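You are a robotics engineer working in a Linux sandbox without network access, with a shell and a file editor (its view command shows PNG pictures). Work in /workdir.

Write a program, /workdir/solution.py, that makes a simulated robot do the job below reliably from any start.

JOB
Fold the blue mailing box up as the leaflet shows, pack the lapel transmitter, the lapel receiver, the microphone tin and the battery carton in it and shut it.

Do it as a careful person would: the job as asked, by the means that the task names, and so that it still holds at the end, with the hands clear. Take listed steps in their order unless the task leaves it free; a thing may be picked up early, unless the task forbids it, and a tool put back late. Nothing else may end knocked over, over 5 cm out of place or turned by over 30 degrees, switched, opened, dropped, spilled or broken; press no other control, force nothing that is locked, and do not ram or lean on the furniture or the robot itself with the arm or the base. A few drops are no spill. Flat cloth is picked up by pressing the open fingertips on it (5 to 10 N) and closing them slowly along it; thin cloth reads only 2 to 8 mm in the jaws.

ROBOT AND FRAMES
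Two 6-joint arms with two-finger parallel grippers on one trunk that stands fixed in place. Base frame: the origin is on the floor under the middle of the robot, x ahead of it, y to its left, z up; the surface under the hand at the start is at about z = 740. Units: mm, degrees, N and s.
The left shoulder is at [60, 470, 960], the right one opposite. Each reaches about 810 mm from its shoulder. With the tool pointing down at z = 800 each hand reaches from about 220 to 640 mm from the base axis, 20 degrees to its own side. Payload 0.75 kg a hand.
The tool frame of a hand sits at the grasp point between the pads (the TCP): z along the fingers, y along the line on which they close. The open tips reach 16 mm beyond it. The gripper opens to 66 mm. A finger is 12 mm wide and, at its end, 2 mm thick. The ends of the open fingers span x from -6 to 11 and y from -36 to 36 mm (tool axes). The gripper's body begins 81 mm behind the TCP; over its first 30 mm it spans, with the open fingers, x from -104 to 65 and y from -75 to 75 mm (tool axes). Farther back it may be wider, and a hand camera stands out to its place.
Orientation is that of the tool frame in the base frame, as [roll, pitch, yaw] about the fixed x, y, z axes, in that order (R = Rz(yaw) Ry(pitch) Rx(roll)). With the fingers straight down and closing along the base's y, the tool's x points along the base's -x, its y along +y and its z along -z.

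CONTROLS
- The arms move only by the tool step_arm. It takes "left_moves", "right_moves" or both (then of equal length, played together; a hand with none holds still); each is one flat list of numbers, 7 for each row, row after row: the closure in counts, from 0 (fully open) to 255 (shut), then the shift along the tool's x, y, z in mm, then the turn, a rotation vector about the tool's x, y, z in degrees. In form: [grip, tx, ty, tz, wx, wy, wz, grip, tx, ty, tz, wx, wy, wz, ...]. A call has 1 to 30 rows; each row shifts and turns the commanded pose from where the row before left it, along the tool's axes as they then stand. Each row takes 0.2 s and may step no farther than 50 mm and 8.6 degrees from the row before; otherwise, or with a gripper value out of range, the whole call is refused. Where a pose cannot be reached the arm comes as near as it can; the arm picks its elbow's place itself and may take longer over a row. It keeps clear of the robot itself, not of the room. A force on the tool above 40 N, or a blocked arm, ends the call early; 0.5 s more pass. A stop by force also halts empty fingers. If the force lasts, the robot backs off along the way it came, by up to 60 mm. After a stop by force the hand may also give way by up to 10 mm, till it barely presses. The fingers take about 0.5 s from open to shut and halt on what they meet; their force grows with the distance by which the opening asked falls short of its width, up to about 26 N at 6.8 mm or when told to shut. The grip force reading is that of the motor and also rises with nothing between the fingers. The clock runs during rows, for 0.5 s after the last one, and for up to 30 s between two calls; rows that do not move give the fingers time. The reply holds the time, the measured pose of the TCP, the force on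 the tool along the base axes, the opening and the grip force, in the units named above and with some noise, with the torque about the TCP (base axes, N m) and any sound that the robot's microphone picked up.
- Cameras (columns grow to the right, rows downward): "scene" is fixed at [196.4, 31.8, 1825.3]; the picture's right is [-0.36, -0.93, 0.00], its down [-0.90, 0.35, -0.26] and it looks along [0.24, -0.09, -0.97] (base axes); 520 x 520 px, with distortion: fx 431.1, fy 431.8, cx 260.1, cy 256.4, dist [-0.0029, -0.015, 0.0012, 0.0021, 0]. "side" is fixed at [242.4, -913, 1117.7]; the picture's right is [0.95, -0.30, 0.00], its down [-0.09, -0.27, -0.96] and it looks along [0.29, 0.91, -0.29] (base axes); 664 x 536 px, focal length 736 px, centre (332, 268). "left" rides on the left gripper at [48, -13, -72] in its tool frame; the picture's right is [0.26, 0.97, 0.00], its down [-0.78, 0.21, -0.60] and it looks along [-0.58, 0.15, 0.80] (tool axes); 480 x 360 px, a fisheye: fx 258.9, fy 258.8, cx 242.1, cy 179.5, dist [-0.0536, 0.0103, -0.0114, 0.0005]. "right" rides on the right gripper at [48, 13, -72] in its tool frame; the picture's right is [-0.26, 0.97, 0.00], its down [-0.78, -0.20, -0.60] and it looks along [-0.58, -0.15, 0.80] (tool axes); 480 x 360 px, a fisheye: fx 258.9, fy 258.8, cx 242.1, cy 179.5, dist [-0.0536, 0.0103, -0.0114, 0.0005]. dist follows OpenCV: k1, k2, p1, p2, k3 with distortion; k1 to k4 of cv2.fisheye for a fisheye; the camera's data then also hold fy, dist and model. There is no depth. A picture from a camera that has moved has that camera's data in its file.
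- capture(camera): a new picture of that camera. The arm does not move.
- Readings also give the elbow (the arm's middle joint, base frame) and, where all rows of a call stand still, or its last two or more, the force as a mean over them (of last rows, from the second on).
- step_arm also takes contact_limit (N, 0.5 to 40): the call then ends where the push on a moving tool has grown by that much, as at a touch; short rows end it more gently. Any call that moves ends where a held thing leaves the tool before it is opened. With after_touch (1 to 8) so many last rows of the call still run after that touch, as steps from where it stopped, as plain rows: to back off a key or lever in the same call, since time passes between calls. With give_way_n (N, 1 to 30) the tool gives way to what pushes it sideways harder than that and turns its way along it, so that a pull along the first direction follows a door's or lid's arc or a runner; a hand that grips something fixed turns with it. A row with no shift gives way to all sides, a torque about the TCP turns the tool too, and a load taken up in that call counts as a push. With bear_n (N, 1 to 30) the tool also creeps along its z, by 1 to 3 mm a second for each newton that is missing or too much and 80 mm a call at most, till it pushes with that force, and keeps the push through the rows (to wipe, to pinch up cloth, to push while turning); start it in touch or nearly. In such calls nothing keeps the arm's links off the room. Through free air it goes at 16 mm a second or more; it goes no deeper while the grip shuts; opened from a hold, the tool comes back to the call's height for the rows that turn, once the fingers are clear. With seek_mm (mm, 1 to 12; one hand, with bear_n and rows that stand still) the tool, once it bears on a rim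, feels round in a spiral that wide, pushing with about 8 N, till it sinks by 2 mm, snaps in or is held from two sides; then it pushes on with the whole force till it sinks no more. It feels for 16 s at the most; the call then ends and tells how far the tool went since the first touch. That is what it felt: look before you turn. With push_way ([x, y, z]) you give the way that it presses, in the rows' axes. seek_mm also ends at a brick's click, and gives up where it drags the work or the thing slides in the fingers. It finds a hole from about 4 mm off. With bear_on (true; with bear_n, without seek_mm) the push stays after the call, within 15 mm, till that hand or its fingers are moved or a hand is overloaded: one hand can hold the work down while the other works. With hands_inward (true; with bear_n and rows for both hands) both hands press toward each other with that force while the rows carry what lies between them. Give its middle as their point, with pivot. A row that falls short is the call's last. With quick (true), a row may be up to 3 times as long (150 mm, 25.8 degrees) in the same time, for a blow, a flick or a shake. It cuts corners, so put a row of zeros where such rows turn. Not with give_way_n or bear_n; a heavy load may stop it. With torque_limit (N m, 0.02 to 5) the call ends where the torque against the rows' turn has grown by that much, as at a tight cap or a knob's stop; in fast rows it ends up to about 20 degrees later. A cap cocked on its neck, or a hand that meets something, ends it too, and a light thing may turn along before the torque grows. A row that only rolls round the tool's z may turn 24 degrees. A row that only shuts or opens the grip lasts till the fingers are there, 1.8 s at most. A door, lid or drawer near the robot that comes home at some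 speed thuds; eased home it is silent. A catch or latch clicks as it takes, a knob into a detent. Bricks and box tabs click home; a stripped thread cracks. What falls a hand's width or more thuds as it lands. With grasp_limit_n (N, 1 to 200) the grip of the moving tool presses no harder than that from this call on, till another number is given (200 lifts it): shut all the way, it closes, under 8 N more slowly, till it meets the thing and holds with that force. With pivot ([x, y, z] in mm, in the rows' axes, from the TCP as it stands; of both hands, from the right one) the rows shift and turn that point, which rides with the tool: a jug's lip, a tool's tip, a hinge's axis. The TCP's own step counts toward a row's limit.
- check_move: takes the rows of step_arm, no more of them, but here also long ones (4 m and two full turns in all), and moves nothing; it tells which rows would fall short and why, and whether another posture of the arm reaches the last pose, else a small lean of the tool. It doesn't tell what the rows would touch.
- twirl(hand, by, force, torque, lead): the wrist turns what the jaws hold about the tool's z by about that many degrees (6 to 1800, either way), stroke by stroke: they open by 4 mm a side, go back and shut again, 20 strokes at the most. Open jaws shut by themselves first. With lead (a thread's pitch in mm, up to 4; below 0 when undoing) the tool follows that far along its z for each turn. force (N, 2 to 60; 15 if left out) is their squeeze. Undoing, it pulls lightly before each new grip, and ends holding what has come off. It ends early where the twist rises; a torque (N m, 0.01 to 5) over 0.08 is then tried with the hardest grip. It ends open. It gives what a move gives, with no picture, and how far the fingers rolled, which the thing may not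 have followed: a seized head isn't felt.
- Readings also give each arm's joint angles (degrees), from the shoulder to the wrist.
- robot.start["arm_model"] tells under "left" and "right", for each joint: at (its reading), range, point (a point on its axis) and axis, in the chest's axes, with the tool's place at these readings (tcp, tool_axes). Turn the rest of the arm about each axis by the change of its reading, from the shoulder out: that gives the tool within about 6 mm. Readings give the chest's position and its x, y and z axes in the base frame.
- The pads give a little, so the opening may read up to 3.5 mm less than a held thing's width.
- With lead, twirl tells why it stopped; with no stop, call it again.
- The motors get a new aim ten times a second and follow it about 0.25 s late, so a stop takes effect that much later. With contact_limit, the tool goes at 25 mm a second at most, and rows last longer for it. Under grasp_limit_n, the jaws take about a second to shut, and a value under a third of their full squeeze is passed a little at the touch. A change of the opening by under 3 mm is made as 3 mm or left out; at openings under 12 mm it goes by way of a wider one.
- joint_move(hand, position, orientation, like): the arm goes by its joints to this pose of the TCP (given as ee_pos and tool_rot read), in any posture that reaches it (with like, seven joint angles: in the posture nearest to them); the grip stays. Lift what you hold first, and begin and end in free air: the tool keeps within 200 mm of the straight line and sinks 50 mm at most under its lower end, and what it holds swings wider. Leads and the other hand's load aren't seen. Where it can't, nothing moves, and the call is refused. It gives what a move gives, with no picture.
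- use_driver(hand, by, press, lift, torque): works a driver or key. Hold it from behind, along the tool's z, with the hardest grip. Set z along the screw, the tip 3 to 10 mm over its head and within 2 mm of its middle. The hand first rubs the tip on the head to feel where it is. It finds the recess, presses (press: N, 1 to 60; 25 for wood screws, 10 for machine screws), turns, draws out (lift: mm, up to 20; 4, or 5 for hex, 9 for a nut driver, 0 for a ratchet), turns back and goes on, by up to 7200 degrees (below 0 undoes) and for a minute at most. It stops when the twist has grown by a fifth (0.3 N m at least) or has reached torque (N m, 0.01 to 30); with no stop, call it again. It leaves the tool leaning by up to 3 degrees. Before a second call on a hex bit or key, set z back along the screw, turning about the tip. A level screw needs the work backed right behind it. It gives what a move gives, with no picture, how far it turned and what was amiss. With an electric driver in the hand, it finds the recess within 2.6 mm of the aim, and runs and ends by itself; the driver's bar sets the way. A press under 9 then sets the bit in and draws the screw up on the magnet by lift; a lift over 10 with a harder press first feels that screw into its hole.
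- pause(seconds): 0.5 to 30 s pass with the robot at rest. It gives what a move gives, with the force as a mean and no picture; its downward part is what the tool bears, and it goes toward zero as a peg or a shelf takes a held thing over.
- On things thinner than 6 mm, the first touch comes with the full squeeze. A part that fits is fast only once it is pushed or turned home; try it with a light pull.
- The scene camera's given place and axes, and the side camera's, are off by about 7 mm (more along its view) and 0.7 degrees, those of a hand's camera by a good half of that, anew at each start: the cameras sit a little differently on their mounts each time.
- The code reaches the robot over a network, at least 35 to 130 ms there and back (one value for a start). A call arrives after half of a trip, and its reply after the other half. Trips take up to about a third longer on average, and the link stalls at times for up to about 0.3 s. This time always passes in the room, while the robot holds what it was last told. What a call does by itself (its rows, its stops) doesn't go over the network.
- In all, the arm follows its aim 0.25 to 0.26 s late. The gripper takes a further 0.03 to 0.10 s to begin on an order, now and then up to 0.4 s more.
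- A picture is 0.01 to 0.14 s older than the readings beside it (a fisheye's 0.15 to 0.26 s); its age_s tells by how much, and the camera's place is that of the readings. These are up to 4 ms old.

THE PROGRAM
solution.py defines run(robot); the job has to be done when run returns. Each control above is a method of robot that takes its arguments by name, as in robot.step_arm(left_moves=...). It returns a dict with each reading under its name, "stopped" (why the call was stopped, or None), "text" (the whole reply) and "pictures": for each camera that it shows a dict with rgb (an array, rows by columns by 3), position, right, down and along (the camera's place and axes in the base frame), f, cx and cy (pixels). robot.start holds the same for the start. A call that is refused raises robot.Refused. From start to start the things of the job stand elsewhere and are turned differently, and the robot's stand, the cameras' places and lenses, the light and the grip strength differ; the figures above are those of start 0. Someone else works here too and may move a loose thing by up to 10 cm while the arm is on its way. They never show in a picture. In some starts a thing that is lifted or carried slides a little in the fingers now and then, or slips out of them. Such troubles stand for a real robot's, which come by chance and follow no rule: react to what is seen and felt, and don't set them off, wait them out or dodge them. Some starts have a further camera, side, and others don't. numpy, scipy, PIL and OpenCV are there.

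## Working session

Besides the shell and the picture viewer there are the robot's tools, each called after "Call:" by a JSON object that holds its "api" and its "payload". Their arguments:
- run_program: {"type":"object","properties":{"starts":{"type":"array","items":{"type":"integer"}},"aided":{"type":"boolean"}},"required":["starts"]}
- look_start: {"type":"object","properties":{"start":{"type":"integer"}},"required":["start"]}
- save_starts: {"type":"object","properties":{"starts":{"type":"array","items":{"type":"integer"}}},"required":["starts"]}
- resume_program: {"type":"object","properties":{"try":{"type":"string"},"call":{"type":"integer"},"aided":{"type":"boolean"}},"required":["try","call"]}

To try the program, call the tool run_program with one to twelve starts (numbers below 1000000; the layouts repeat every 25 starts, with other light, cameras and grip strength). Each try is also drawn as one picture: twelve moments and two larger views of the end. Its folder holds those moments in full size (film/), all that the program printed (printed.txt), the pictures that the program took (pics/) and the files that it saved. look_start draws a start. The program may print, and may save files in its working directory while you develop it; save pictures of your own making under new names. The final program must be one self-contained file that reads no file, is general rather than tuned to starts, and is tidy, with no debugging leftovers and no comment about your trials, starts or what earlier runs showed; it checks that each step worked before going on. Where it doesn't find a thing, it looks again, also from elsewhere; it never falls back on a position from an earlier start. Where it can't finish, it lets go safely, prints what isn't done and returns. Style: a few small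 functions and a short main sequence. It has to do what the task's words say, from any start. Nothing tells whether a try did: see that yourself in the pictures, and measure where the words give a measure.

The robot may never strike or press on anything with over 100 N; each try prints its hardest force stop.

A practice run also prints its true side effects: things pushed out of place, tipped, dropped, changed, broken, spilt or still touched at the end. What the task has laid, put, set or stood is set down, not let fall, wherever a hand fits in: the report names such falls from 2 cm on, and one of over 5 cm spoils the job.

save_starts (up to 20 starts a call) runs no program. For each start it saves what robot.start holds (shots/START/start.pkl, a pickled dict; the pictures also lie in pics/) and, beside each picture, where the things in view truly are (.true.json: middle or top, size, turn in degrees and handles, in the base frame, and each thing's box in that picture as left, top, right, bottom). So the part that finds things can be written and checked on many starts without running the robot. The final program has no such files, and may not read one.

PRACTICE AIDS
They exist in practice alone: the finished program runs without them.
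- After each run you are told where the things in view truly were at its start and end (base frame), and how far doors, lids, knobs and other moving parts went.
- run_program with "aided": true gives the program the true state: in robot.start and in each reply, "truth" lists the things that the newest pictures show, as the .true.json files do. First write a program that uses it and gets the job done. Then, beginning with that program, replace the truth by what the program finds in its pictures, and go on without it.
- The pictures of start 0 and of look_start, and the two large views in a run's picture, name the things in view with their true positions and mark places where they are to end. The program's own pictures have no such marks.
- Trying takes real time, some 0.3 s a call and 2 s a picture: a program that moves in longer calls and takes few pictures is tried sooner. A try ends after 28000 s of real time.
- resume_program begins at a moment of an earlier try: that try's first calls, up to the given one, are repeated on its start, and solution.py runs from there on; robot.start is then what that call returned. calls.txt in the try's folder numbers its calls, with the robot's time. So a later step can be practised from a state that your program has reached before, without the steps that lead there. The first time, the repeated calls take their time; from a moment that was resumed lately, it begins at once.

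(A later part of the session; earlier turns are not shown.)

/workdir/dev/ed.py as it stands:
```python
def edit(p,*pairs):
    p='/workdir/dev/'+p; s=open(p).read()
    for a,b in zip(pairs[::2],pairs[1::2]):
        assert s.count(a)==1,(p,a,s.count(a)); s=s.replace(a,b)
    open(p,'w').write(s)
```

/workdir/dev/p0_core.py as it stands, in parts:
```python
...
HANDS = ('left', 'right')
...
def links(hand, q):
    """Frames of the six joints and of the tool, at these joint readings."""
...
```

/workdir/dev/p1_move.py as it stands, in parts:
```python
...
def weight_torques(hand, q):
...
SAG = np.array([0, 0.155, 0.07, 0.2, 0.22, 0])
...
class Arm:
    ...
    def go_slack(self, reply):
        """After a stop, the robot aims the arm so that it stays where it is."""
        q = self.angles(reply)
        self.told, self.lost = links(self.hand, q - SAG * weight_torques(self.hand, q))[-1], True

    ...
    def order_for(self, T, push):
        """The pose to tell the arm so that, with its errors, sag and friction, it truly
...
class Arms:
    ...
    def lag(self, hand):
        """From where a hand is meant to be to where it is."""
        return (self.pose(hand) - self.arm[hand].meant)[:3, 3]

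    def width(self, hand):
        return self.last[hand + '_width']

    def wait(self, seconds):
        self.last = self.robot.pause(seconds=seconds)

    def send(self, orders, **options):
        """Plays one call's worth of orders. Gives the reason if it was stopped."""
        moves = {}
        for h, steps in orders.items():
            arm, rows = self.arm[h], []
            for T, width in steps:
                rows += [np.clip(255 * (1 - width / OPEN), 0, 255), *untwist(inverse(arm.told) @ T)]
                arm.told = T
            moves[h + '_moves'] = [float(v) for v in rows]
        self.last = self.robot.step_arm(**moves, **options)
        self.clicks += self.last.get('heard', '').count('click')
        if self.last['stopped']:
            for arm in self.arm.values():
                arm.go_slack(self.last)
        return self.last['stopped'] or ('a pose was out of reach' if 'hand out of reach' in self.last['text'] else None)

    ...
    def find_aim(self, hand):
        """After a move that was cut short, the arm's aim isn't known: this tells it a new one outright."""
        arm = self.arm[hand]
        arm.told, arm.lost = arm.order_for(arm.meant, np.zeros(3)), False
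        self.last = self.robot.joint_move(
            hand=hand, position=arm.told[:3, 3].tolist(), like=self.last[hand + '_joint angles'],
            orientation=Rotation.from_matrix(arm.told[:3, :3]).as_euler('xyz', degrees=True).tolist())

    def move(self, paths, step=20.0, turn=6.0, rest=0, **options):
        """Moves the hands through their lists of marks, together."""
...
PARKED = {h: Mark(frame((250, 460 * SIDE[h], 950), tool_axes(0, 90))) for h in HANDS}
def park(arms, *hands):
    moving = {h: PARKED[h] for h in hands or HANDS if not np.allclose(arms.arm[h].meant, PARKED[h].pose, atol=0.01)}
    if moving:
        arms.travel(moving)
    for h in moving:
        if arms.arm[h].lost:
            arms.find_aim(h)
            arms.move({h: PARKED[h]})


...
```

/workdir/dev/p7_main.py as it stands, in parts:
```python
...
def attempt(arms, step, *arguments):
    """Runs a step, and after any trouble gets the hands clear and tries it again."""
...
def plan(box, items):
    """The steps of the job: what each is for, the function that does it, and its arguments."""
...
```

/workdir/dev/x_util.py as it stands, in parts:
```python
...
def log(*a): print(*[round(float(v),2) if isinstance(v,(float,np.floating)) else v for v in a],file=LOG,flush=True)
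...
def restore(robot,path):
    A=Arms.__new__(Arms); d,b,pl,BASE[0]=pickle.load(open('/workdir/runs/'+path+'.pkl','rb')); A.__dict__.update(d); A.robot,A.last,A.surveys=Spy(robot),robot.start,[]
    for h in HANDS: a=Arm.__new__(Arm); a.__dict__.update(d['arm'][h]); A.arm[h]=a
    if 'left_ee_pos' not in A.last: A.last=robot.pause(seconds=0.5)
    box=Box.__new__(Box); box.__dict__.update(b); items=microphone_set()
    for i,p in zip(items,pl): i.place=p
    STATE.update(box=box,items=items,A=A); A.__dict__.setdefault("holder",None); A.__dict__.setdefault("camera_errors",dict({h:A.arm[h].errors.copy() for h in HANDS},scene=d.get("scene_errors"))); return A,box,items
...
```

```bash
cd /workdir; cat dev/p5_fold.py
```

```text
# ---------------------------------------------------------------- folding

SIGN = {1: '+', -1: '-'}
TIPS = (3.5, 0, 15)


def fingertip(axes, y=0.0):
    """The lowest corner of a fingertip, in the tool's frame."""
    return np.array([3.5 - 4.5 * np.clip(axes[2, 0] / 0.15, -1, 1), y, 15.0])


def drag(arms, box, goal):
    """Slides the box to a place with the shut fingers of both hands pressed on it.
    The touch also tells how high the fingertips truly are."""
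    spots = {box.lid_hand: (0, 210, CARD), box.front_hand: (0, -25 if 'front' in box.folds else -90, CARD)}
    axes = {}
    for h, spot in spots.items():
        ends = [apply(box.pose(place), spot) for place in (box.place, goal)]
        far = max(np.hypot(x - 60, y - 470 * SIDE[h]) for x, y, _ in ends)
        axes[h] = tool_axes(bearing(h, sum(ends) / 2) - 10 * SIDE[h], np.interp(far, (520, 700), (75, 42)))

    def point(h, share):
        return apply(box.pose(box.place + (goal - box.place) * (min(1, 2 * share), share, share)), spots[h])

    def mark(h, share, height=0.0, force=0.0):
        onward = point(h, share) - point(h, max(0, share - 0.1))
        push = force * (0.7 * onward / max(0.4, np.linalg.norm(onward)) - UP)
        return Mark(frame(point(h, share) + height * UP - axes[h] @ fingertip(axes[h]), axes[h]), push, 0)
    arms.travel({h: mark(h, 0, 35) for h in HANDS})
    arms.move({h: [mark(h, 0, 4)] + [mark(h, share, force=8) for share in np.linspace(0, 1, 9)] for h in HANDS}, step=10, rest=1)
    for h in HANDS:
        if abs(arms.lag(h)[2]) < 5:
            arms.arm[h].errors[8] -= arms.lag(h)[2]
    arms.move({h: [mark(h, 1), mark(h, 1, 60)] for h in HANDS}, step=15)
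    box.place = goal
    park(arms)


def bring(arms, box, x, y, slack=1):
    """Gets the box square to the robot at a place; y counts towards its lid."""
    goal = np.array([x, y * box.mirror, 0.0])
    park(arms)
    for tolerance in (1, 1, 1.5, 2):
        locate(arms, box)
        if np.all(np.abs(box.place - goal) < slack * tolerance * np.array([7, 14, 3])):
            return
        drag(arms, box, goal)
    raise Trouble('the box does not slide to its place')


def confirm(arms, box, folds, pic=None):
    """Notes these folds as made, if the table is bare where their panels lay."""
    before = box.folds
    box.folds = {**before, **folds}
    pic = pic or locate(arms, box)
    for panel, angle in folds.items():
        if angle > 45 and still_covered(pic, box, panel) > 0.25:
            box.folds = before
            raise Trouble('the %s has not stayed folded' % panel.strip('+-'))


class Crease:
    """A crease of the flat blank, seen from the place where a finger works on it."""

    def __init__(self, point, outward, reach):
        self.point, self.out, self.reach = np.r_[point, CARD / 2], np.r_[outward, 0.0], reach

    def ways(self, angle):
        """The directions along the panel and of its folding, at this angle."""
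        c, s = cos_sin(angle)
        return c * self.out + s * UP, c * UP - s * self.out

    def at(self, angle, radius, behind=0.0):
        along, onward = self.ways(angle)
        return self.point + radius * along - behind * onward

    def push(self, angle, onward, inward=0.0):
        return np.dot((-inward, onward), self.ways(angle))


def still_there(arms, box):
    """Finds the box anew under the hand that holds it."""
    before = box.place
    locate(arms, box)
    if np.any(np.abs(box.place - before) > (20, 20, 10)):
        raise Trouble('the box has moved')


def hold_down(arms, box, hand, spot, heading, slope, force=17):
    axes = tool_axes(heading, slope)
    tip, arms.holder = fingertip(axes), hand
    arms.travel({hand: box.mark((*spot, 40), axes, tip, width=0)})
    arms.move({hand: [box.mark((*spot, 6), axes, tip), box.mark((*spot, CARD), axes, tip, (0, 0, -force))]}, step=12)
    still_there(arms, box)


def release(arms, hand, holder):
    park(arms, hand)
    let_go(arms, holder)
    park(arms, holder)


def prying_axes(crease, lean, flip, undercut=15):
    """An open hand over a panel's edge, with the outer finger's pad tilted up towards it.
    The hand leans along the crease by an angle. Gives the axes and that finger's tip."""
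    (c, s), (cl, sl) = cos_sin(undercut), cos_sin(lean)
    along = cl * (-s * crease.out - c * UP) + sl * np.cross(UP, crease.out)
    axes = aim(along, flip * (c * crease.out - s * UP))
    return axes, fingertip(axes, flip * OPEN / 2)


def lift_edge(arms, box, hand, crease, axes, tip, force, goal=24):
    """With a fingertip pressed against a panel's edge, lifts the edge by friction up to an angle.
    Tells whether it got there; if the edge slips off, the finger springs inwards."""
    def fingertip_now():
        point = apply(inverse(box.pose()) @ arms.pose(hand), tip * (1, box.mirror, 1))
        return np.array([point @ crease.out, point[2]])

    def at(angle, lift):
        return box.mark(crease.at(angle, crease.reach, 1), axes, tip, crease.push(angle, lift, force))
    hinge, angle = fingertip_now() - (crease.reach, 0), 0
    arms.move({hand: [at(0, lift) for lift in range(-4, 2)]})
    for lift in range(2, 15):
        arms.move({hand: at(angle + 3, lift)}, step=2)
        seen = fingertip_now() - hinge
        angle = heading_of(seen)
        if np.linalg.norm(seen) < crease.reach - 8 or angle > goal:
            break
    return angle > goal


def pry(arms, box, hand, holder, crease, lean, flip):
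    """Lifts a flat panel by its edge till the crease gives, so that it stays off the table."""
    axes, tip = prying_axes(crease, lean, flip)
    out, edge = crease.out, crease.at(0, crease.reach, CARD / 2)
    held, outward = arms.here(holder), box.pose()[:3, :3] @ out
    arms.travel({hand: box.mark(edge + 9 * out + 25 * UP, axes, tip, width=OPEN)})
    for force in (19, 21, 23, 23):
        arms.move({hand: [box.mark(edge + 9 * out + 3 * UP, axes, tip), box.mark(edge + 7 * out, axes, tip, -5 * UP)]}, step=8)
        arms.move({hand: box.mark(edge, axes, tip, -force * out - 5 * UP), holder: Mark(held.pose, held.push + 0.5 * force * outward)},
                  step=1, rest=1)
        lifted = lift_edge(arms, box, hand, crease, axes, tip, force)
        arms.move({hand: box.mark(edge + 9 * out + 8 * UP, axes, tip), holder: held}, step=5)
        still_there(arms, box)
        if lifted:
            return


def fold_over(arms, box, hand, holder, crease, lean, flip, angle, seconds=6.0):
    """Gets a finger under a panel that stands off the table, overbends it, and eases it back."""
    axes, tip = prying_axes(crease, lean, flip)
    r, held = crease.reach - 12, arms.here(holder)

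    def at(a, radius, behind=2.0, push=(0, 0, 0)):
        width = np.interp(a, (75, 140), (OPEN, 30))
        return box.mark(crease.at(a, radius, behind), axes, tip * (1, width / OPEN, 1), push, width)
    way = [at(0, crease.reach + 4, 1, -3 * UP), at(0, crease.reach - 3, 1, -3 * crease.out - 3 * UP)]
    way += [at(a, r + 7 * (a < 50), 2 + 12 * max(0, 1 - a / 75), crease.push(a, 3.5 + a / 75, 2 * (a < 60)))
            for a in np.linspace(28, angle, 10)]
    arms.move({hand: way, holder: [Mark(held.pose, held.push - 0.7 * m.push * (1, 1, 0)) for m in way]}, step=6)
    for _ in range(4 if seconds else 0):
        arms.wait(seconds / 4)
        arms.insist(hand, 14)
    arms.move({hand: [at(a, r) for a in np.linspace(angle - 10, 0.43 * angle, 5)], holder: held}, step=8)
    let_go(arms, hand, 60)


def raise_side(arms, box, s):
    hand, holder = box.front_hand, box.lid_hand
    x, y, lean, heading = (390, -35, 35, -65) if s > 0 else (428, 25, -10, -85)
    crease = Crease((s * HALF_W, y), (s, 0), 53)
    bring(arms, box, x, -80)
    hold_down(arms, box, holder, (-35 * s, y), heading, 52)
    pry(arms, box, hand, holder, crease, lean, 1)
    fold_over(arms, box, hand, holder, crease, lean, 1, 160)
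    release(arms, hand, holder)
    confirm(arms, box, {'side' + SIGN[s]: 90, 'front ear' + SIGN[s]: -35, 'back ear' + SIGN[s]: -35})


def turn_ear(arms, box, hand, s, e):
    """Sweeps an ear round with the shut fingers and overbends it. The tips push it low down and rise
    at first, so that its corner stays off the flat wall under it and they stay out of the base's slots."""
    def at(a, push=0.0, lift=0.0):
        c, n = cos_sin(a)
        axes = tool_axes(-e * (90 - s * np.interp(a, (-45, 10, 30, 150), (8, -16, -16, 33))), 50)
        along, onward = np.array([-s * n, e * c, 0]), np.array([-s * c, -e * n, 0])
        hinge = (s * 103, e * 78.5, np.interp(a, (5, 40, 75), (7, 13, 11)) + lift)
        return box.mark(hinge + 48 * along - 3 * onward, axes, fingertip(axes), push * onward, 0)
    arms.travel({hand: at(-62, lift=20)})
    arms.move({hand: [at(-62)] + [at(a, 1.5) for a in (-45, -30, -15, 5, 15, 25, 40)]}, step=6, rest=1)
    arms.move({hand: [at(a, 1.5) for a in np.linspace(55, 140, 7)]}, step=8)
    arms.wait(3)
    if np.linalg.norm(arms.lag(hand)) > 14:
        raise Trouble('an ear does not go round')
    arms.move({hand: [at(a, lift=2) for a in np.linspace(125, 65, 6)] + [at(60, lift=75)]}, step=12)


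def turn_ears(arms, box, e):
    hand, holder = (box.lid_hand, box.front_hand)[::e]
    ears = {('back' if e > 0 else 'front') + ' ear' + SIGN[s]: s for s in (1, -1)}
    bring(arms, box, *((415, -25) if e > 0 else (428, -80)))
    hold_down(arms, box, holder, (0, -50 * e), 75 * e, 55, force=14)
    for ear, s in ears.items():
        if box.folds[ear] < 45:
            turn_ear(arms, box, hand, s, e)
    arms.travel({hand: box.mark((0, 95 * e, 110), tool_axes(-90 * e, 70), (0, 0, 0), width=OPEN)}, rest=2)
    pic = look(arms, hand)
    release(arms, hand, holder)
    for ear in ears:
        confirm(arms, box, {ear: 90}, pic)


FRONT = Crease((0, -HALF_D), (0, -1), 111.1)


def crease_front(arms, box):
    """Tips the blank by a side, so that a finger can get under the front wall and fold it up."""
    hand, holder = box.front_hand, box.lid_hand

    def on_side(angle, width, push=0.0, off=0.0):
        T, axes = turn_about((0, 332, 0), (-1, 0, 0), angle), tool_axes(-90, 66)
        return box.mark(apply(T, (-HALF_W, -35, 24) - off * axes[:, 2]), T[:3, :3] @ axes, TIPS, -push * UP, width)

    def under(angle, radius, force=0.0):
        return box.mark(FRONT.at(angle, radius, 1.3) - (80, 0, 0), tool_axes(90, 44), TIPS, FRONT.push(angle, force), 0)
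    arms.holder = holder
    arms.travel({holder: on_side(0, 44, off=55), hand: under(15, 150)})
    still_there(arms, box)
    arms.move({holder: [on_side(0, 44), on_side(0, 0)], hand: under(7, 135)}, step=12, rest=4)
    arms.move({holder: on_side(4.5, 0)}, step=8, rest=2)
    arms.move({hand: [under(8, 97), under(11, 95)]}, step=10)
    arms.move({holder: on_side(0, 0, 10)}, step=8, rest=1)
    arms.move({hand: [under(a, 95, 3.5) for a in np.linspace(20, 76, 8)]}, step=8, rest=2)
    arms.move({hand: [under(a, r) for a, r in ((60, 95), (45, 95), (28, 100), (25, 150))], holder: on_side(0, 0)}, step=12)
    arms.move({holder: [on_side(0, 40)] * 2 + [on_side(0, 40, off=70)]}, step=12)
    box.folds['front'] = 40


def astride_front(box, y, z, width, push=0.0, tipped=0.0):
    """The fingers on either side of the front wall, with the box tipped forward by an angle."""
    T = turn_about((0, -83, 0), (1, 0, 0), tipped)
    return box.mark(apply(T, (0, y, z)), T[:3, :3] @ aim(-UP, np.array([0, 1, 0])), TIPS, -push * UP, width)


def roll_walls(arms, box):
    """Raises the front wall, and rolls the inner wall over the ears with the upper fingertip."""
    hand, bent = box.front_hand, box.folds.get('rim', 0) > 0

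    def at(point, slope, width, push=(0, 0, 0)):
        c, s = cos_sin(slope)
        return box.mark(point, aim((0, c, -s), np.array([0, s, c])), (3.5, width / 2, 15), push, width)

    def rolled(b):
        (c, s), (ch, sh) = cos_sin(b), cos_sin(min(b - 13, 95))
        normal, r = np.array([0, -c, s]), np.interp(b, (0, 90), (38, 47))
        point = np.array([0, -HALF_D + 6.8 * sh + r * s, 54.5 + 6.8 * ch + r * c]) + 1.3 * normal
        slope = np.interp(b, (0, 90, 165), (60, 68, 90))
        width = np.interp(b, (45, 90), (50, 59)) if b < 90 else (point[1] + HALF_D + 1.3) / cos_sin(slope)[1]
        return at(point, slope, width, -5 * normal + (0, np.interp(b, (90, 180), (0, 5)), 0))
    if bent:
        arms.travel({hand: at((0, -90, 110), 55, OPEN)})
        arms.move({hand: [at((0, -90, 66), 55, OPEN), at((0, -30, 66), 55, OPEN, (0, 2, 0))]}, step=8)
    else:
        arms.move({hand: [at(FRONT.at(70, 190), 60, 20), at(FRONT.at(25, 150), 55, 0), at(FRONT.at(25, 105), 55, 0)]})
        arms.move({hand: [at(FRONT.at(a, 97, 3), 55 + a / 18, np.interp(a, (45, 80), (0, 50)), FRONT.push(a, 2.5))
                          for a in np.linspace(35, 88, 7)]}, step=8)
    arms.move({hand: [rolled(b) for b in (*range(90 * bent, 160, 15), 160)]}, step=5, rest=1)
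    for y, z, width, push in ((-67, 11, 36, 0), (-67, 4, 36, 2), (-73, 5, 20, 0)):
        arms.move({hand: astride_front(box, y, z, width, push)}, step=4, rest=int(z < 10))


def pinch_walls(arms, box):
    """Pinches the inner wall to the front wall, which walks the tabs over
    the base to their slots, and rubs downwards to draw them in."""
    hand = box.front_hand

    def pinch(z, width, rest, push=0, force=200):
        arms.move({hand: astride_front(box, -77, z, width, push)}, step=4, rest=rest, grasp_limit_n=force)
    for width in (14, 11):
        pinch(5, width, 2)
        pinch(5, arms.width(hand) + 4, 1)
    for force in (9, 9, 11, 13):
        if arms.clicks < 2:
            pinch(13, arms.width(hand) + 3, 1)
            pinch(13, 0, 3)
            pinch(4, 0, 3, 1.8 * force, force)
            pinch(6, 13, 1)
    pinch(6, 30, 1)
    let_go(arms, hand, 80)


def seat_tabs(arms, box):
    """Presses on the rim till the tabs are home."""
    def at(z, force=0):
        return box.mark((0, -74, z), tool_axes(-90, 90), TIPS, -force * UP, 50)
    arms.move({box.front_hand: at(85)}, turn=8)
    arms.move({box.front_hand: [at(61), at(56, 4), at(56, 14), at(56, 23)]}, step=5, rest=3)
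    arms.move({box.front_hand: [at(56), at(90)]}, step=12)


def roll_front(arms, box):
    """Rolls the front wall in and locks its tabs. It goes on from where an earlier
    try has left the wall; if that has stayed flat, an ear may be in its way."""
    hand, holder = box.front_hand, box.lid_hand
    if 'front' in box.folds:
        states = ((0, 0, 0), (38, 0, 0), (50, 54, 65), (90, 90, 90))
        locate(arms, box, [dict(zip(('front', 'rim', 'inner'), angles)) for angles in states])
        if box.folds['front'] == 0:
            box.folds.update({'front ear+': 40, 'front ear-': 40})
            turn_ears(arms, box, -1)
    bring(arms, box, 410, -80)
    if not box.folds.get('rim'):
        crease_front(arms, box)
    hold_down(arms, box, holder, (0, 45), -75, 52)
    if box.folds['front'] < 90:
        roll_walls(arms, box)
    else:
        arms.travel({hand: astride_front(box, -75, 80, 44)})
        arms.move({hand: [astride_front(box, -75, 5, 44), astride_front(box, -75, 5, 20)]}, step=10)
    pinch_walls(arms, box)
    seat_tabs(arms, box)
    release(arms, hand, holder)
    confirm(arms, box, {'front': 90, 'rim': 90, 'inner': 90})
    if arms.clicks < 2:
        raise Trouble('the tabs do not click into their slots')


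def find_lid(arms, box):
    """Finds the box with its lid anywhere between flat and shut. Gives the angle that the lid has swung."""
    park(arms)
    locate(arms, box, [{'back': back, 'lid': lid} for back, lid in ((0, 0), (22, 0), (42, 0), (60, 20), (77, 52), (90, 90))])
    return box.folds['back'] + box.folds['lid']


def behind_lid(box, angle, radius, force=0.0, slope=None):
    """The shut fingertips on the lid's outer face, with the lid swung off the table by an angle."""
    back, (c, s) = min(angle, np.interp(angle, (90, 120), (86, 90))), cos_sin(angle)
    axes = tool_axes(np.interp(angle, (90, 150), (-85, -68)), np.interp(angle, (20, 150), (42, 56)) if slope is None else slope)
    point = apply(panel_frames({'back': back, 'lid': angle - back})['lid'], (0, 134.5 + radius, 0))
    return box.mark(point, axes, TIPS, force * np.array([0, -s, c]), 0)


def lay_lid_back(arms, box):
    axes, crease = tool_axes(-70, 75), Crease((0, HALF_D), (0, 1), 190)
    way = [box.mark(crease.at(a, r, -CARD / 2), axes, fingertip(axes), -8 * UP * (a == 0))
           for a, r in ((68, 190), (55, 190), (40, 190), (25, 180), (12, 155), (3, 140), (0, 140))]
    arms.travel({box.lid_hand: way[0]}, clear=TABLE + 230)
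    arms.move({box.lid_hand: way}, step=12)
    arms.wait(8)


def raise_back(arms, box):
    """Tips the box to get a finger under the lid, and folds the back wall up. Nothing holds it yet,
    so it is laid back on the table, where the wings and the flap can be folded."""
    hand, holder = box.lid_hand, box.front_hand
    if find_lid(arms, box) == 0:
        bring(arms, box, 400, -115, slack=2)
    arms.holder = holder
    arms.travel({holder: astride_front(box, -78, 78, 44), hand: behind_lid(box, 4, 260, 0, 46)})
    still_there(arms, box)
    arms.move({holder: [astride_front(box, -78, 18, 44), astride_front(box, -78, 18, 0)]}, step=12, rest=4)
    arms.move({holder: astride_front(box, -78, 18, 0, 2, tipped=12)}, turn=3, rest=2)
    arms.move({hand: [behind_lid(box, 4, 180, 0, 46), behind_lid(box, 6, 170, 0, 46)]}, step=12)
    arms.move({holder: astride_front(box, -78, 18, 0, 14)}, turn=3, rest=2)
    way = ((20, 165, 40), (35, 150, 25), (50, 112, 8), (62, 60, 12), (72, 20, 22), (82, -10, 32), (90, -12, 36))
    arms.move({hand: [behind_lid(box, a, r, a / 25, slope) for a, r, slope in way]}, step=12, rest=10)
    arms.move({hand: [behind_lid(box, a, r, 0, slope) for a, r, slope in ((60, 10, 26), (35, 100, 22), (20, 250, 40))]}, step=15)
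    box.folds['back'] = 42
    raised = still_covered(look(arms), box, 'flap') < 0.5
    lay_lid_back(arms, box)
    park(arms, hand)
    arms.move({holder: [astride_front(box, -78, z, width) for z, width in ((18, 0), (18, 40), (18, 40), (78, 40))]}, step=12)
    if find_lid(arms, box) > 0 or not raised:
        raise Trouble('the back wall does not follow the hand')


def raise_wing(arms, box, s):
    hand, holder = box.lid_hand, box.front_hand
    y, lean, heading = (238, -35, 65) if s > 0 else (207, 10, 85)
    crease = Crease((s * 96, y), (s, 0), 45)
    bring(arms, box, 406 - 10 * s, -135)
    hold_down(arms, box, holder, (-35 * s, y), heading, 52)
    pry(arms, box, hand, holder, crease, lean, -1)
    fold_over(arms, box, hand, holder, crease, lean, -1, 148)
    release(arms, hand, holder)
    confirm(arms, box, {'wing' + SIGN[s]: 88})


def raise_flap(arms, box):
    """Folds the flap short of square, so that it will spring against the front wall and hold the lid."""
    hand, holder = box.lid_hand, box.front_hand
    crease = Crease((-18, 287.5), (0, 1), 44.5)
    bring(arms, box, 416, -135)
    hold_down(arms, box, holder, (30, 202), 80, 50)
    pry(arms, box, hand, holder, crease, -18, 1)
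    fold_over(arms, box, hand, holder, crease, -18, 1, 121, seconds=0)
    release(arms, hand, holder)
    confirm(arms, box, {'flap': 58})
```

```bash
cd /workdir; cat dev/p6_shut.py dev/p7_main.py; cat dev/x_util.py dev/e1.py dev/x_lift.py; cat dev/mk.sh dev/lg.sh dev/lg2.sh
```

```text
# ---------------------------------------------------------------- shutting

PACKING_PLACE = (398, -14)


def press_rim(arms, box):
    axes = tool_axes(90, 48)
    tip, hand = fingertip(axes), box.front_hand
    arms.holder = hand
    arms.travel({hand: box.mark((0, -77, 80), axes, tip, width=40)})
    arms.move({hand: [box.mark((0, -77, 59), axes, tip), box.mark((0, -77, 56), axes, tip, -4 * UP)]}, step=6, rest=1)
    arms.move({hand: box.mark((0, -77, 56), axes, tip, (0, 2, -18))}, rest=2)


def raise_lid(arms, box):
    """Swings the lid off the table by a wing, so that a finger can get behind it."""
    def on_wing(back, width, off=0.0):
        T, axes = panel_frames({'back': back})['lid'], tool_axes(-90, 59)
        return box.mark(apply(T, (-96, 195, 20) - off * axes[:, 2]), T[:3, :3] @ axes, TIPS, width=width)
    hand = box.lid_hand
    arms.travel({hand: on_wing(0, 34, 50)})
    arms.move({hand: [on_wing(0, 34), on_wing(0, 0)]}, step=10, rest=3)
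    arms.move({hand: [on_wing(a, 0) for a in range(5, 56, 5)]}, step=10, rest=5)
    arms.move({hand: [on_wing(a, 0) for a in (46, 37, 28)] + [on_wing(28, 34)] * 2 + [on_wing(28, 34, 50)]}, step=12)
    box.folds['back'] = 22


def shoehorn(box, angle, flap, force=0.0, off=0.0):
    """The shut fingers, with the back of one all but upright against the flap's free edge."""
    _, y, z = apply(panel_frames({'back': 90, 'lid': angle - 90, 'flap': flap})['flap'], (0, 332, 0))
    return box.mark((0, y - off, max(z - 15, 63)), tool_axes(90, 58, 90), TIPS, (0, force, 0), 0)


def swing_lid(arms, box):
    """Pushes the lid up and over till its wings are in the box."""
    hand = box.lid_hand
    arms.travel({hand: behind_lid(box, 4, 200)}, clear=TABLE + 170)
    arms.move({hand: [behind_lid(box, 5, 125)] +
               [behind_lid(box, a, np.interp(a, (15, 60), (120, 105)), 1) for a in range(15, 91, 15)]}, step=12, rest=2)
    arms.move({hand: [behind_lid(box, a, 103, 1.5) for a in (100, 110, 120, 135, 146)]}, step=10, rest=1)
    box.folds.update(back=88, lid=58)


def tuck_flap(arms, box):
    """One hand bends the flap in behind the front wall while the other presses the lid down near its hinge."""
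    hand, other = box.lid_hand, box.front_hand
    here, front = arms.here(other), box.pose()[:3, :3] @ (0, -1, 0.33)
    arms.move({other: [here.shifted((0, 0, 0)), here.shifted(45 * front)]}, step=12)
    still_there(arms, box)
    arms.move({other: shoehorn(box, 156, 55, off=25)}, step=12)
    arms.move({hand: [behind_lid(box, 146, 75, 1.5), behind_lid(box, 156, 75, 2)]}, step=6, rest=1)
    arms.move({other: [shoehorn(box, 156, flap, (flap - 55) / 13) for flap in (55, 65, 78, 92, 106)]}, step=5, rest=2)
    for angle, flap in ((160, 106), (163, 106), (166, 105)):
        arms.move({hand: behind_lid(box, angle, 75, 4), other: shoehorn(box, angle, flap, 4)}, step=5, rest=1)
    arms.move({other: arms.here(other).shifted(35 * front)}, step=6)
    arms.move({hand: [behind_lid(box, a, 75, force) for a, force in ((172, 3), (176, 5), (179, 7))]}, step=5, rest=2)
    let_go(arms, hand, 20)


def press_lid(arms, box):
    """Presses the lid home near its front, and keeps it there while the creases settle."""
    hand, home = box.lid_hand, behind_lid(box, 180, 125)
    park(arms, box.front_hand)
    arms.travel({hand: home.shifted(25 * UP)}, clear=TABLE + 95)
    arms.move({hand: [home.shifted(8 * UP), behind_lid(box, 180, 125, 9)]}, step=8)
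    arms.wait(10)
    if arms.lag(hand)[2] > 5:
        raise Trouble('the lid does not go down')
    let_go(arms, hand)


def shut(arms, box):
    if find_lid(arms, box) == 0:
        bring(arms, box, *PACKING_PLACE, slack=3)
    press_rim(arms, box)
    if box.folds['back'] == 0:
        raise_lid(arms, box)
    still_there(arms, box)
    if box.folds['lid'] < 90:
        swing_lid(arms, box)
        tuck_flap(arms, box)
    press_lid(arms, box)
    park(arms)
    arms.wait(5)
    if find_lid(arms, box) < 180:
        raise Trouble('the lid has sprung open')


# ---------------------------------------------------------------- the job

def attempt(arms, step, *arguments):
    """Runs a step, and after any trouble gets the hands clear and tries it again."""
    for tries_left in (3, 2, 1, 0):
        try:
            return step(arms, *arguments)
        except (Trouble, arms.robot.Refused) as trouble:
            retreat(arms)
            if not tries_left:
                raise Trouble(trouble)


def survey_work_place(arms, box):
    bring(arms, box, 390, -80)
    survey(arms, box)


def plan(box, items):
    """The steps of the job: what each is for, the function that does it, and its arguments."""
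    return ([('survey the blank', survey, box)] +
            [('make room for folding', clear_away, box, item, items) for item in items] +
            [('survey the work place', survey_work_place, box)] +
            [('raise the sides', raise_side, box, s) for s in (1, -1)] +
            [('turn the ears in', turn_ears, box, e) for e in (-1, 1)] +
            [('roll the front wall in and lock its tabs', roll_front, box), ('fold the back wall up', raise_back, box)] +
            [("fold the lid's wings", raise_wing, box, s) for s in (1, -1)] +
            [("fold the lid's flap", raise_flap, box), ('set the box ready for packing', bring, box, *PACKING_PLACE)] +
            [('pack the ' + item.name, pack, box, item, items) for item in items] +
            [('shut the lid', shut, box)])


def run(robot):
    arms, steps = Arms(robot), [('the whole job',)]
    try:
        steps = plan(attempt(arms, find_blank), microphone_set())
        while steps:
            attempt(arms, *steps[0][1:])
            steps.pop(0)
    except Trouble as trouble:
        print('Stopped: %s. Not done: %s.' % (trouble, ', '.join(dict.fromkeys(step[0] for step in steps))))


# ================================================================ DEV ONLY
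import pickle, os, time, functools, json, traceback
FLOG=open("forces.txt","a")
np.set_printoptions(precision=1,suppress=True,linewidth=200)
SHORT={'left':'L','right':'R','front':'F','back':'B','wall':'w','lid wing':'wing','inner':'in','lid flap':'flap',' ':''}
LOG=open('log.txt','a'); TRUTH={}; BASE=[0]; STATE={}; VERBOSE=[1]
def truth(r): return {t['name'].replace('blue mailing box','box').replace('box ',''):t for t in r.get('truth',[])}
def short(k):
    for a,b in SHORT.items(): k=k.replace(a,b)
    return k
def angles(t=None):
    t=TRUTH if t is None else t; b=t.get('box',{})
    return '%s %s%s '%(b.get('centre',[0])[:2],b.get('yaw'),' tilt %s'%b['tilt'] if b.get('tilt') else '')+' '.join('%s=%d'%(short(k),round(v['now'])) for k,v in sorted(t.items()) if 'now' in v and abs(v['now'])>1.5)
def log(*a): print(*[round(float(v),2) if isinstance(v,(float,np.floating)) else v for v in a],file=LOG,flush=True)
def ncall(A): return BASE[0]+A.robot._n-1
class Spy:
    def __init__(s,r): s.__dict__['r']=r
    def __getattr__(s,k): return getattr(s.r,k)
    def capture(s,**kw):
        r=s.r.capture(**kw); t=truth(r)
        if kw['camera']=='scene': TRUTH.clear()
        TRUTH.update(t); return r
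    def step_arm(s,**kw):
        r=s.r.step_arm(**kw)
        fn=[f.name for f in traceback.extract_stack()[:-1] if f.name not in('send','play','move','_wmove','travel','g','logged','attempt','run','<module>','resume')][-3:]
        print(json.dumps([BASE[0]+s.r._n-1,fn,[h+'_moves' in kw for h in HANDS]]+[[np.round(r[h+'_contact_force'],1).tolist(),np.round(STATE['A'].arm[h].push,1).tolist() if 'A' in STATE else 0,r[h+'_joint angles'],r[h+'_width'],np.round((STATE['A'].arm[h].pose(r)-STATE['A'].arm[h].meant)[:3,3],1).tolist() if 'A' in STATE else 0] for h in HANDS]),file=FLOG,flush=True)
        odd={k:v for k,v in r.items() if k not in STD and not k.startswith(('left_','right_')) and 'joints allow' not in k}
        if odd or r['stopped']: log('!! call',BASE[0]+s.r._n-1,str(odd)[:110],str(r['stopped'])[:80])
        return r
STD=('stops so far','stopped','text','clock','chest position','chest axes','truth','pictures')
def true_place():
    t=TRUTH; b=t['box']; ys=[]
    for k,v in t.items():
        if k in('front wall','back wall') and 'axis' in v:
            a=np.degrees(np.arctan2(v['axis'][1],v['axis'][0])); ys.append(b['yaw']+(a-b['yaw']+90)%180-90)
    return np.r_[b['centre'][:2],wrap(2*np.mean(ys+[b['yaw']]))/2]
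def hook(name,after=None,before=None):
    f=globals()[name]
    @functools.wraps(f)
    def g(*a,**k):
        if before: before(*a,**k)
        r=f(*a,**k)
        if after: after(r,*a,**k)
        return r
    globals()[name]=g
def snap(A,tag):
    A.robot.capture(camera='scene'); log('#',ncall(A),tag,angles())
def _fit(r,pic,box):
    if VERBOSE[0]: log('  fit',pic['name'],box.place,'err',box.place-true_place() if 'box' in TRUTH else '',' '.join('%s=%d'%(k,v) for k,v in r.items() if 'ear' not in k) if VERBOSE[0]>1 else '','|',angles() if VERBOSE[0]>1 else '')
hook('fit_box',_fit)
hook('calibrate',lambda r,A,box,s:log('  calib',A.arm['left'].errors,A.arm['right'].errors,'place err',box.place-true_place() if 'box' in TRUTH else ''))
hook('still_covered',lambda r,pic,box,p:log('  covered',p,r) if r>0.05 else 0)
def _spot(r,pic,it,*a):
    t=TRUTH.get(it.name)
    if VERBOSE[0] or not r or STATE['score']<0.75 or (t and np.abs(it.place[:2]-t['centre'][:2]).max()>9): log('  spot',pic['name'],it.name.split()[1],'%.2f'%STATE['score'],it.place if r else 'NOT FOUND','err' if t and r else '',np.r_[it.place[:2]-t['centre'][:2],0 if it.round else wrap(2*(it.place[2]-t['yaw']-90))/2] if t and r else '')
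hook('spot_item',_spot); hook('match_item',lambda r,*a:STATE.update(score=r[0]))
hook('check_held',before=lambda A,h,it:log('  held',A.width(h),A.last[h+'_grip_force']) if VERBOSE[0] else 0)
hook('drag',before=lambda A,box,goal:log('  drag',box.place,'->',goal) if VERBOSE[0] else STATE.update(drags=STATE.get('drags',0)+1))
def save(A,name,*rest):
    d={k:v for k,v in A.__dict__.items() if k not in('robot','last','surveys')}
    d['arm']={h:a.__dict__ for h,a in A.arm.items()}
    pickle.dump((d,STATE['box'].__dict__,[i.place for i in STATE['items']],ncall(A)),open('%s.pkl'%name,'wb'))
def restore(robot,path):
    A=Arms.__new__(Arms); d,b,pl,BASE[0]=pickle.load(open('/workdir/runs/'+path+'.pkl','rb')); A.__dict__.update(d); A.robot,A.last,A.surveys=Spy(robot),robot.start,[]
    for h in HANDS: a=Arm.__new__(Arm); a.__dict__.update(d['arm'][h]); A.arm[h]=a
    if 'left_ee_pos' not in A.last: A.last=robot.pause(seconds=0.5)
    box=Box.__new__(Box); box.__dict__.update(b); items=microphone_set()
    for i,p in zip(items,pl): i.place=p
    STATE.update(box=box,items=items,A=A); A.__dict__.setdefault("holder",None); A.__dict__.setdefault("camera_errors",dict({h:A.arm[h].errors.copy() for h in HANDS},scene=d.get("scene_errors"))); return A,box,items
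hook('plan',before=lambda box,items:STATE.update(box=box,items=items))
_attempt=attempt
def attempt(arms,step,*a):
    STATE['A']=arms
    if not isinstance(arms.robot,Spy): arms.robot=Spy(arms.robot)
    def logged(arms,*a):
        n=ncall(arms); t0=time.time()
        if 'box' in STATE: save(arms,'c%d'%n)
        log('>',n,step.__name__,*[getattr(x,'name',x) for x in a if not isinstance(x,(Box,list))])
        try: r=step(arms,*a)
        except Exception as e: log('TROUBLE',ncall(arms),repr(e)[:150],angles()); raise
        log('< ok %ds d%d%s'%(time.time()-t0,STATE.pop('drags',0),STATE.pop('lifts','')),angles()); return r
    return _attempt(arms,logged,*a)
def resume(robot,path,first,last=99):
    A,box,items=restore(robot,path)
    try:
        for st in plan(box,items)[first:last]: attempt(A,*st[1:])
    except Trouble as e: log('GAVE UP',e)
    return A,box,items
WATCH={}
_move=Arms.move
def _wmove(s,paths,*a,**k):
    _move(s,paths,*a,**k)
    fn=[f.name for f in traceback.extract_stack()[:-1]][-1]
    if fn in WATCH:
        for c in WATCH[fn]: s.robot.capture(camera=c)
        log('#',ncall(s),fn,'w',[s.width(h) for h in paths],angles())
Arms.move=_wmove
def lidstate(A,box,tag):
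    A.robot.capture(camera='scene'); t=TRUTH; g=lambda k:round(t[k]['now']) if k in t else -999
    B=inverse(box.pose()); out=[]
    for h in (box.lid_hand,box.front_hand):
        out+=['|',apply(B,apply(A.pose(h),(3.5,0,15))).round(),'e',(B[:3,:3]@(A.pose(h)-A.arm[h].meant)[:3,3]).round()]
    log(ncall(A),tag,'B/L/F',g('back wall'),g('lid'),g('lid flap'),'w',g('left lid wing'),g('right lid wing'),t['box']['centre'][:2],t['box'].get('tilt',''),*out)
def lidwatch(box,names,cams=()):
    def m(s,paths,*a,**k):
        _move(s,paths,*a,**k); fn=traceback.extract_stack()[-2].name
        if fn in names:
            for c in cams: s.robot.capture(camera=c)
            lidstate(s,box,fn[:5])
    Arms.move=m
VERBOSE[0]=0
def _placed(r,A,item,goal,*a,**k):
    t=TRUTH.get(item.name); b=TRUTH.get('box'); box=STATE['box']
    if t and 'floor' in k: log('  placed off',np.round((np.array(t['centre'][:2])-b['centre'][:2])-(goal[:2]-box.place[:2])))
hook('carry',_placed)
def _tm(s,paths,*a,**k):
    _move(s,paths,*a,**k); fn=traceback.extract_stack()[-2].name
    if fn=='tuck_flap' and len(paths)==2 and 'truth' in s.robot.start: lidstate(s,STATE['box'],'tuck')
Arms.move=_tm
_h=heading_of; LIFT=[]; DETAIL=[0]
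def heading_of(v):
    r=_h(v)
    if len(v)==2 and traceback.extract_stack()[-2].name=='lift_edge':
        x=''
        if DETAIL[0]:
            STATE['A'].robot.capture(camera='scene'); x='('+'/'.join('%.0f'%TRUTH[k]['now'] if k in TRUTH else '?' for k in DETAIL[0])+')'
        LIFT.append('%.0f,%.0f'%(r,np.linalg.norm(v))+x)
    return r
def _le(r,A,box,hand,crease,axes,tip,force):
    if DETAIL[0] or not r: log('  lift',force,'OK' if r else 'MISS',' '.join(LIFT))
    else: STATE['lifts']=STATE.get('lifts','')+' L%d'%len(LIFT)
    LIFT.clear()
hook('lift_edge',_le)
#!/bin/bash
cd /workdir; cat dev/p[0-9]*.py dev/x_util.py "$@" > solution.py; python3 -m py_compile solution.py
#!/bin/bash
# lg.sh RUN [from-pattern]
R=/workdir/runs/$1; cat $R/log.txt | grep -v "held thing left\|^  calib" | sed -e 's/ [LR][BF]ear=\(8[2-9]\|9[0-2]\|-3[5-9]\|-4[0-4]\)//g; s/ [LR]side=\(8[8-9]\|9[0-5]\)//g; s/ [LR]wing=\(8[7-9]\|9[0-2]\)//g; s/ \(Fw\|inw\|wtop\)=\(88\|89\|90\|91\)//g; s/ flap=5[5-9]//; s/ lid=[2-5]\b//; s/\.0\b//g; s/  */ /g; s/\[ /[/g; s/ |\s*$//; s/the force on the tool passed its limit at/F/; s/(the readings.*//; s/{.heard.: .click, click.} None/click/' | cut -c1-170 | sed -n "/${2:-^}/,\$p" | awk '/^>/{if(p)print p; p=$0; next} /^< ok/{print p" "$0; p=""; next} {if(p)print p; p=""; print} END{if(p)print p}' | sed -e 's/^> //; s/< ok [0-9]*s/ok/; s/clear_away/clr/; s/lapel \|microphone \|battery //; s/ d0//; s/\(ok[^[]*\)\[[-0-9, ]*\] -\?[0-9]*/\1/; s/placed off/off/; s/ *$//' | tr '\n' ';' | sed 's/; */; /g'; echo; cat $R/printed.txt | tail -5
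#!/bin/bash
# only the unusual
for r in "$@"; do echo "== $r"; /workdir/dev/lg.sh $r | sed -e 's/[0-9]* \(find_blank\|survey\|clr [a-z]*\|survey_work_place\|turn_ears -\?1\|lock_front\|raise_back\|bring 398 -14\) ok\( d[0-9]\)\?; //g; s/[0-9]* pack [a-z]*; off \(\[[^]]*\]\); ok[^;]*;/\1/g; s/ tuck B.L.F \([0-9 ]*\) w[^;]*;/ t \1;/g; s/ d[0-9]//g; s/raise_//g; s/!! call //g; s/Trouble(.//g; s/\. / /g; s/\.]/]/g; s/spot [a-z]* [a-z]* -\?0.[0-2][0-9] NOT FOUND; /nf /g' | cut -c1-1500; done
```

```bash
cd /workdir; python3 - <<'E'
import json,glob
for run in sorted(glob.glob('runs/092_start*')):
    rows=[json.loads(l) for l in open(run+'/forces.txt')]
    out=[]
    for r in rows:
        if r[1][-1]=='park':
            for k,h in enumerate('LR'):
                if r[2][k]: out.append((h,r[0],r[3+k][4]))
    for h in 'LR':
        o=[x for x in out if x[0]==h]
        print(run[-7:],h,' '.join('%d:%s'%(n,','.join('%.0f'%v for v in l)) for _,n,l in o[3::max(1,len(o)//9)]))
E
```

```text
start10 L 
start10 R 
start12 L 
start12 R 
start13 L 
start13 R 
start14 L 
start14 R 
start15 L 
start15 R 
start16 L 
start16 R 
start18 L 
start18 R 
_start4 L 
_start4 R 
```

```bash
cd /workdir; head -5 runs/092_start18/forces.txt | cut -c1-300; grep -c park runs/092_start18/forces.txt; cat dev/fl.py
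```

```text
[1, ["find_blank", "park", "_tm"], [true, true], [[3.9, -1.4, 1.3], [0.0, 0.0, 0.0], [3.1, -28.5, 0.0, 138.7, 0.1, 70.0, 2.9], 66.0, [-0.5, -0.3, -1.6]], [[6.1, 2.3, 2.0], [0.0, 0.0, 0.0], [3.3, -28.6, 0.0, 139.1, 0.0, 69.9, 3.2], 66.0, [-1.8, 1.1, -2.6]]]
[3, ["find_blank", "park", "_tm"], [true, false], [[4.3, -1.9, 0.6], [0.0, 0.0, 0.0], [3.0, -28.7, 0.0, 138.9, 0.1, 70.0, 2.8], 66.0, [-1.0, 0.0, -1.2]], [[5.6, 2.4, 1.1], [0.0, 0.0, 0.0], [3.3, -28.6, 0.0, 139.1, 0.0, 69.9, 3.2], 66.0, [-2.0, 1.0, -2.8]]]
[5, ["find_blank", "park", "_tm"], [false, true], [[5.4, -2.5, -0.2], [0.0, 0.0, 0.0], [3.0, -28.8, 0.0, 138.9, 0.1, 70.0, 2.8], 66.0, [-1.1, 0.0, -1.5]], [[2.7, 2.0, -2.0], [0.0, 0.0, 0.0], [3.1, -28.7, 0.0, 139.1, 0.0, 70.1, 3.0], 66.0, [-2.5, 0.3, -2.9]]]
[8, ["survey", "survey_pictures", "_tm"], [true, false], [[-5.2, 5.2, 0.8], [0.0, 0.0, 0.0], [42.7, 7.8, 0.0, 111.2, 0.5, 25.9, -0.9], 66.0, [-0.4, 0.2, 0.5]], [[1.4, 2.3, -0.5], [0.0, 0.0, 0.0], [3.0, -28.7, 0.0, 139.1, 0.0, 70.1, 2.9], 66.0, [-2.8, -0.1, -2.6]]]
[10, ["survey", "survey_pictures", "_tm"], [true, false], [[-0.4, 0.1, 2.9], [0.0, 0.0, 0.0], [29.6, 17.2, 0.0, 118.7, 66.3, 25.5, -35.5], 66.0, [-0.3, 2.5, 0.3]], [[2.1, 1.5, -0.7], [0.0, 0.0, 0.0], [3.0, -28.7, 0.0, 139.1, 0.0, 70.1, 2.9], 66.0, [-2.8, -0.2, -2.5]]]
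60
import sys,json,numpy as np
np.set_printoptions(precision=0,suppress=True,linewidth=200)
run=sys.argv[1]; lo=int(sys.argv[2]); hi=int(sys.argv[3]); thr=float(sys.argv[4]) if len(sys.argv)>4 else 0
f=lambda v:'['+' '.join('%d'%round(x) for x in np.ravel(v))+']'
for l in open('/workdir/runs/%s/forces.txt'%run):
    c,fn,mv,L,R=json.loads(l)
    if not lo<=c<=hi: continue
    s=''
    for n,m,a in zip('LR',mv,(L,R)):
        F=np.linalg.norm(a[0])
        if F>=thr and (m or np.any(a[1])): s+=' %s%s F%s p%s e%s w%d'%(n,'*' if m else ' ',f(a[0]),f(a[1]),f(a[4]),a[3])+(' q'+f(np.delete(a[2],2)) if F>22 else '')
    if s: print(c,fn[-1],s)
```

```bash
cd /workdir; python3 - <<'E'
import json,glob
for run in sorted(glob.glob('runs/092_start*')):
    rows=[json.loads(l) for l in open(run+'/forces.txt')]
    out=[]
    for r in rows:
        if 'park' in r[1]:
            for k,h in enumerate('LR'):
                if r[2][k] and abs(r[3+k][2][3]-139)<8 and abs(r[3+k][2][0]-3)<8: out.append((h,r[0],r[3+k][4]))
    for h in 'LR':
        o=[x for x in out if x[0]==h]
        print(run[-7:],h,' '.join('%d:%s'%(n,','.join('%.0f'%v for v in l)) for _,n,l in o[2::max(1,len(o)//9)]))
E
```

```text
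start10 L 20:-3,0,-1 83:-3,-0,-1 118:-2,0,-2 188:-2,-1,-2 230:-1,-0,0 290:-3,0,-2 320:-2,2,0 386:-2,-2,-2 420:-1,2,-1 479:-2,-1,0
start10 R 33:-2,0,-2 59:-0,0,-3 118:-2,0,-2 186:-1,1,-2 232:0,2,-3 286:-2,-1,-1 320:-2,-0,-1 388:-2,-1,-2 420:-2,-0,-1 453:-2,-1,-0
start12 L 20:-1,-1,-0 66:-0,0,0 101:-2,-0,-0 169:1,-0,-2 199:0,-1,-1 271:-1,1,-3 292:-1,-0,-2 309:-4,0,-3 337:-0,1,-4
start12 R 33:-1,-0,-1 66:-1,-1,-0 101:-1,-0,-2 167:1,-0,-2 199:-0,-2,-2 267:-2,0,-1 288:-0,2,-4 305:-4,1,-3 333:-0,1,-4
start13 L 20:-1,-0,-1 77:-0,-0,1 112:-2,0,-1 156:-1,-1,-2 210:-4,-1,-2 239:-4,0,-1 297:-2,-1,-2 353:-4,2,-1 395:-3,1,-2 428:-4,1,-3 510:-4,0,-2
start13 R 33:-1,-1,-0 59:-1,1,-3 110:-1,1,-3 150:-2,1,-4 205:-2,0,-4 232:-3,1,-2 290:-2,-2,-1 320:-1,0,-1 387:-2,-0,-2 423:-2,-0,-1 455:0,2,1
start14 L 20:-2,-1,-2 85:-2,-0,-2 114:-1,0,-2 179:-2,1,-2 242:-2,0,-0 313:-2,1,-1 352:-1,0,0 427:-1,0,0 464:-1,1,1 551:-2,2,1
start14 R 33:-2,-1,-0 73:-1,-0,-1 109:0,-2,-2 149:-1,-3,-0 237:-1,-2,-2 315:-1,-1,-2 347:0,-0,-2 419:-0,0,-2 459:-1,-0,-1 496:0,-0,-2
start15 L 20:-2,-1,-1 61:-1,1,-3 86:-2,-1,-0 138:-1,-0,-2 192:-3,-2,-1 221:0,3,-2 278:-2,0,0 332:-3,3,-1 374:-2,0,0 406:-2,0,-1 493:-3,0,-2
start15 R 33:-1,1,-1 71:-1,-2,-2 106:-0,-1,1 170:-2,-2,1 216:-2,-4,2 267:-2,-2,-1 301:-3,-0,-1 368:0,-1,-1 401:-2,-3,-1 433:-0,-1,1
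start16 L 20:-1,-1,-0 88:-2,-0,-1 128:-2,-0,-1 215:-2,-0,-1 291:-1,0,-2 327:-1,0,-0 402:-2,0,0 452:-2,-0,-0 519:-2,0,-2
start16 R 33:-2,0,-1 88:-2,-1,-1 128:-3,-0,-1 217:0,0,-0 295:-2,-0,-3 327:-2,-0,-0 402:-2,0,-0 450:-2,1,-0 491:-2,0,0
start18 L 20:-2,-2,-2 82:-2,1,-2 152:-1,1,-3 223:-1,0,-2 297:-1,2,-2 372:-0,1,-0 411:-2,1,0 449:-1,1,1 542:-1,1,5
start18 R 33:-1,2,-1 77:-1,-2,-0 144:0,-2,-0 206:-2,-4,-0 282:-1,-4,0 345:-1,-3,-0 406:-3,-3,-0 444:-1,-3,3 482:1,-5,2 559:-2,-6,2
_start4 L 20:1,0,-1 83:1,-0,-1 108:1,1,-1 163:1,1,-0 218:0,2,-0 247:0,1,0 305:-1,1,-1 359:-0,-1,-2 403:2,-0,1 434:1,1,1 491:-0,0,-0
_start4 R 33:-1,1,-1 59:-2,-0,-0 121:-2,1,-0 163:-1,-1,-0 218:-2,-0,0 247:-1,-0,0 305:-1,-1,-1 361:-2,0,-2 403:-1,-0,-1 434:-2,-1,-1 465:-1,0,-1
```

```bash
cd /workdir; cat dev/ed.py; python3 - <<'E'
import sys; sys.path.insert(0,'dev')
from ed import edit
edit('p1_move.py','''        self.told, self.lost = links(self.hand, q - SAG * weight_torques(self.hand, q))[-1], True''',
'''        self.told, self.adrift = links(self.hand, q - SAG * weight_torques(self.hand, q))[-1], True''',
'''                arm.told = T
''','''                arm.told, arm.adrift = T, True
''',
'''        """After a move that was cut short, the arm's aim isn't known: this tells it a new one outright."""
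        arm = self.arm[hand]
        arm.told, arm.lost = arm.order_for(arm.meant, np.zeros(3)), False
''','''        """Rows count from the arm's aim, so their errors add up: this tells it a new aim outright."""
        arm = self.arm[hand]
        arm.told, arm.adrift = arm.order_for(arm.meant, np.zeros(3)), False
''',
'''    for h in moving:
        if arms.arm[h].lost:
            arms.find_aim(h)
            arms.move({h: PARKED[h]})
''','''    for h in hands or HANDS:
        if arms.arm[h].adrift:
            arms.find_aim(h)
''')
E
cat > dev/e5.py <<'E'
def run(robot):
    A,box,items=restore(robot,'092_start18/c356')
    for h in HANDS: A.arm[h].adrift=True
    def st(tag): log(tag,*[x for h in HANDS for x in (h,A.lag(h),np.array(A.last[h+'_contact_force']),A.width(h),'|')])
    A.wait(0.5); st('start')
    _fa=A.find_aim
    def fa(h):
        st('before '+h); t=A.last['clock']; _fa(h); st('after %.1f '%(A.last['clock']-t)+h); log(A.last['text'][:300].replace('\n',' / '))
    A.find_aim=fa
    attempt(A,*plan(box,items)[14][1:])
E
grep -n "^>" runs/092_start18/log.txt | tail -14
```

```text
def edit(p,*pairs):
    p='/workdir/dev/'+p; s=open(p).read()
    for a,b in zip(pairs[::2],pairs[1::2]):
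        assert s.count(a)==1,(p,a,s.count(a)); s=s.replace(a,b)
    open(p,'w').write(s)
30:> 276 lock_front
32:> 276 raise_back
34:> 300 raise_wing 1
36:> 340 raise_wing -1
38:> 375 raise_flap
41:> 406 raise_flap
43:> 439 bring 398 -14
45:> 450 pack lapel transmitter
49:> 463 pack lapel receiver
56:> 482 pack microphone tin
59:> 495 pack battery carton
62:> 508 shut
67:> 544 shut
69:> 553 shut
```

```bash
cd /workdir; sed -i 's/c356/c375/' dev/e5.py; sed -i "s/^    A.find_aim=fa/    A.find_aim=fa; WATCH.update(pry=['scene'],fold_over=['scene','left','right']); DETAIL[0]=['lid flap']/" dev/e5.py; dev/mk.sh dev/x_lift.py dev/e5.py; sed -n 38,42p runs/092_start18/log.txt
```

```text
> 375 raise_flap
  covered flap 0.99
TROUBLE 402 Trouble('the flap has not stayed folded') [432.0, -137.0] 1.0 Fw=90 inw=90 LFear=90 Lwing=86 Lside=90 RFear=90 wtop=89
> 406 raise_flap
< ok 30s d3 L5 L6 [427.0, -139.0] 1.0 Fw=90 inw=90 LFear=90 Lwing=86 Lside=90 flap=59 RFear=90 wtop=89
```

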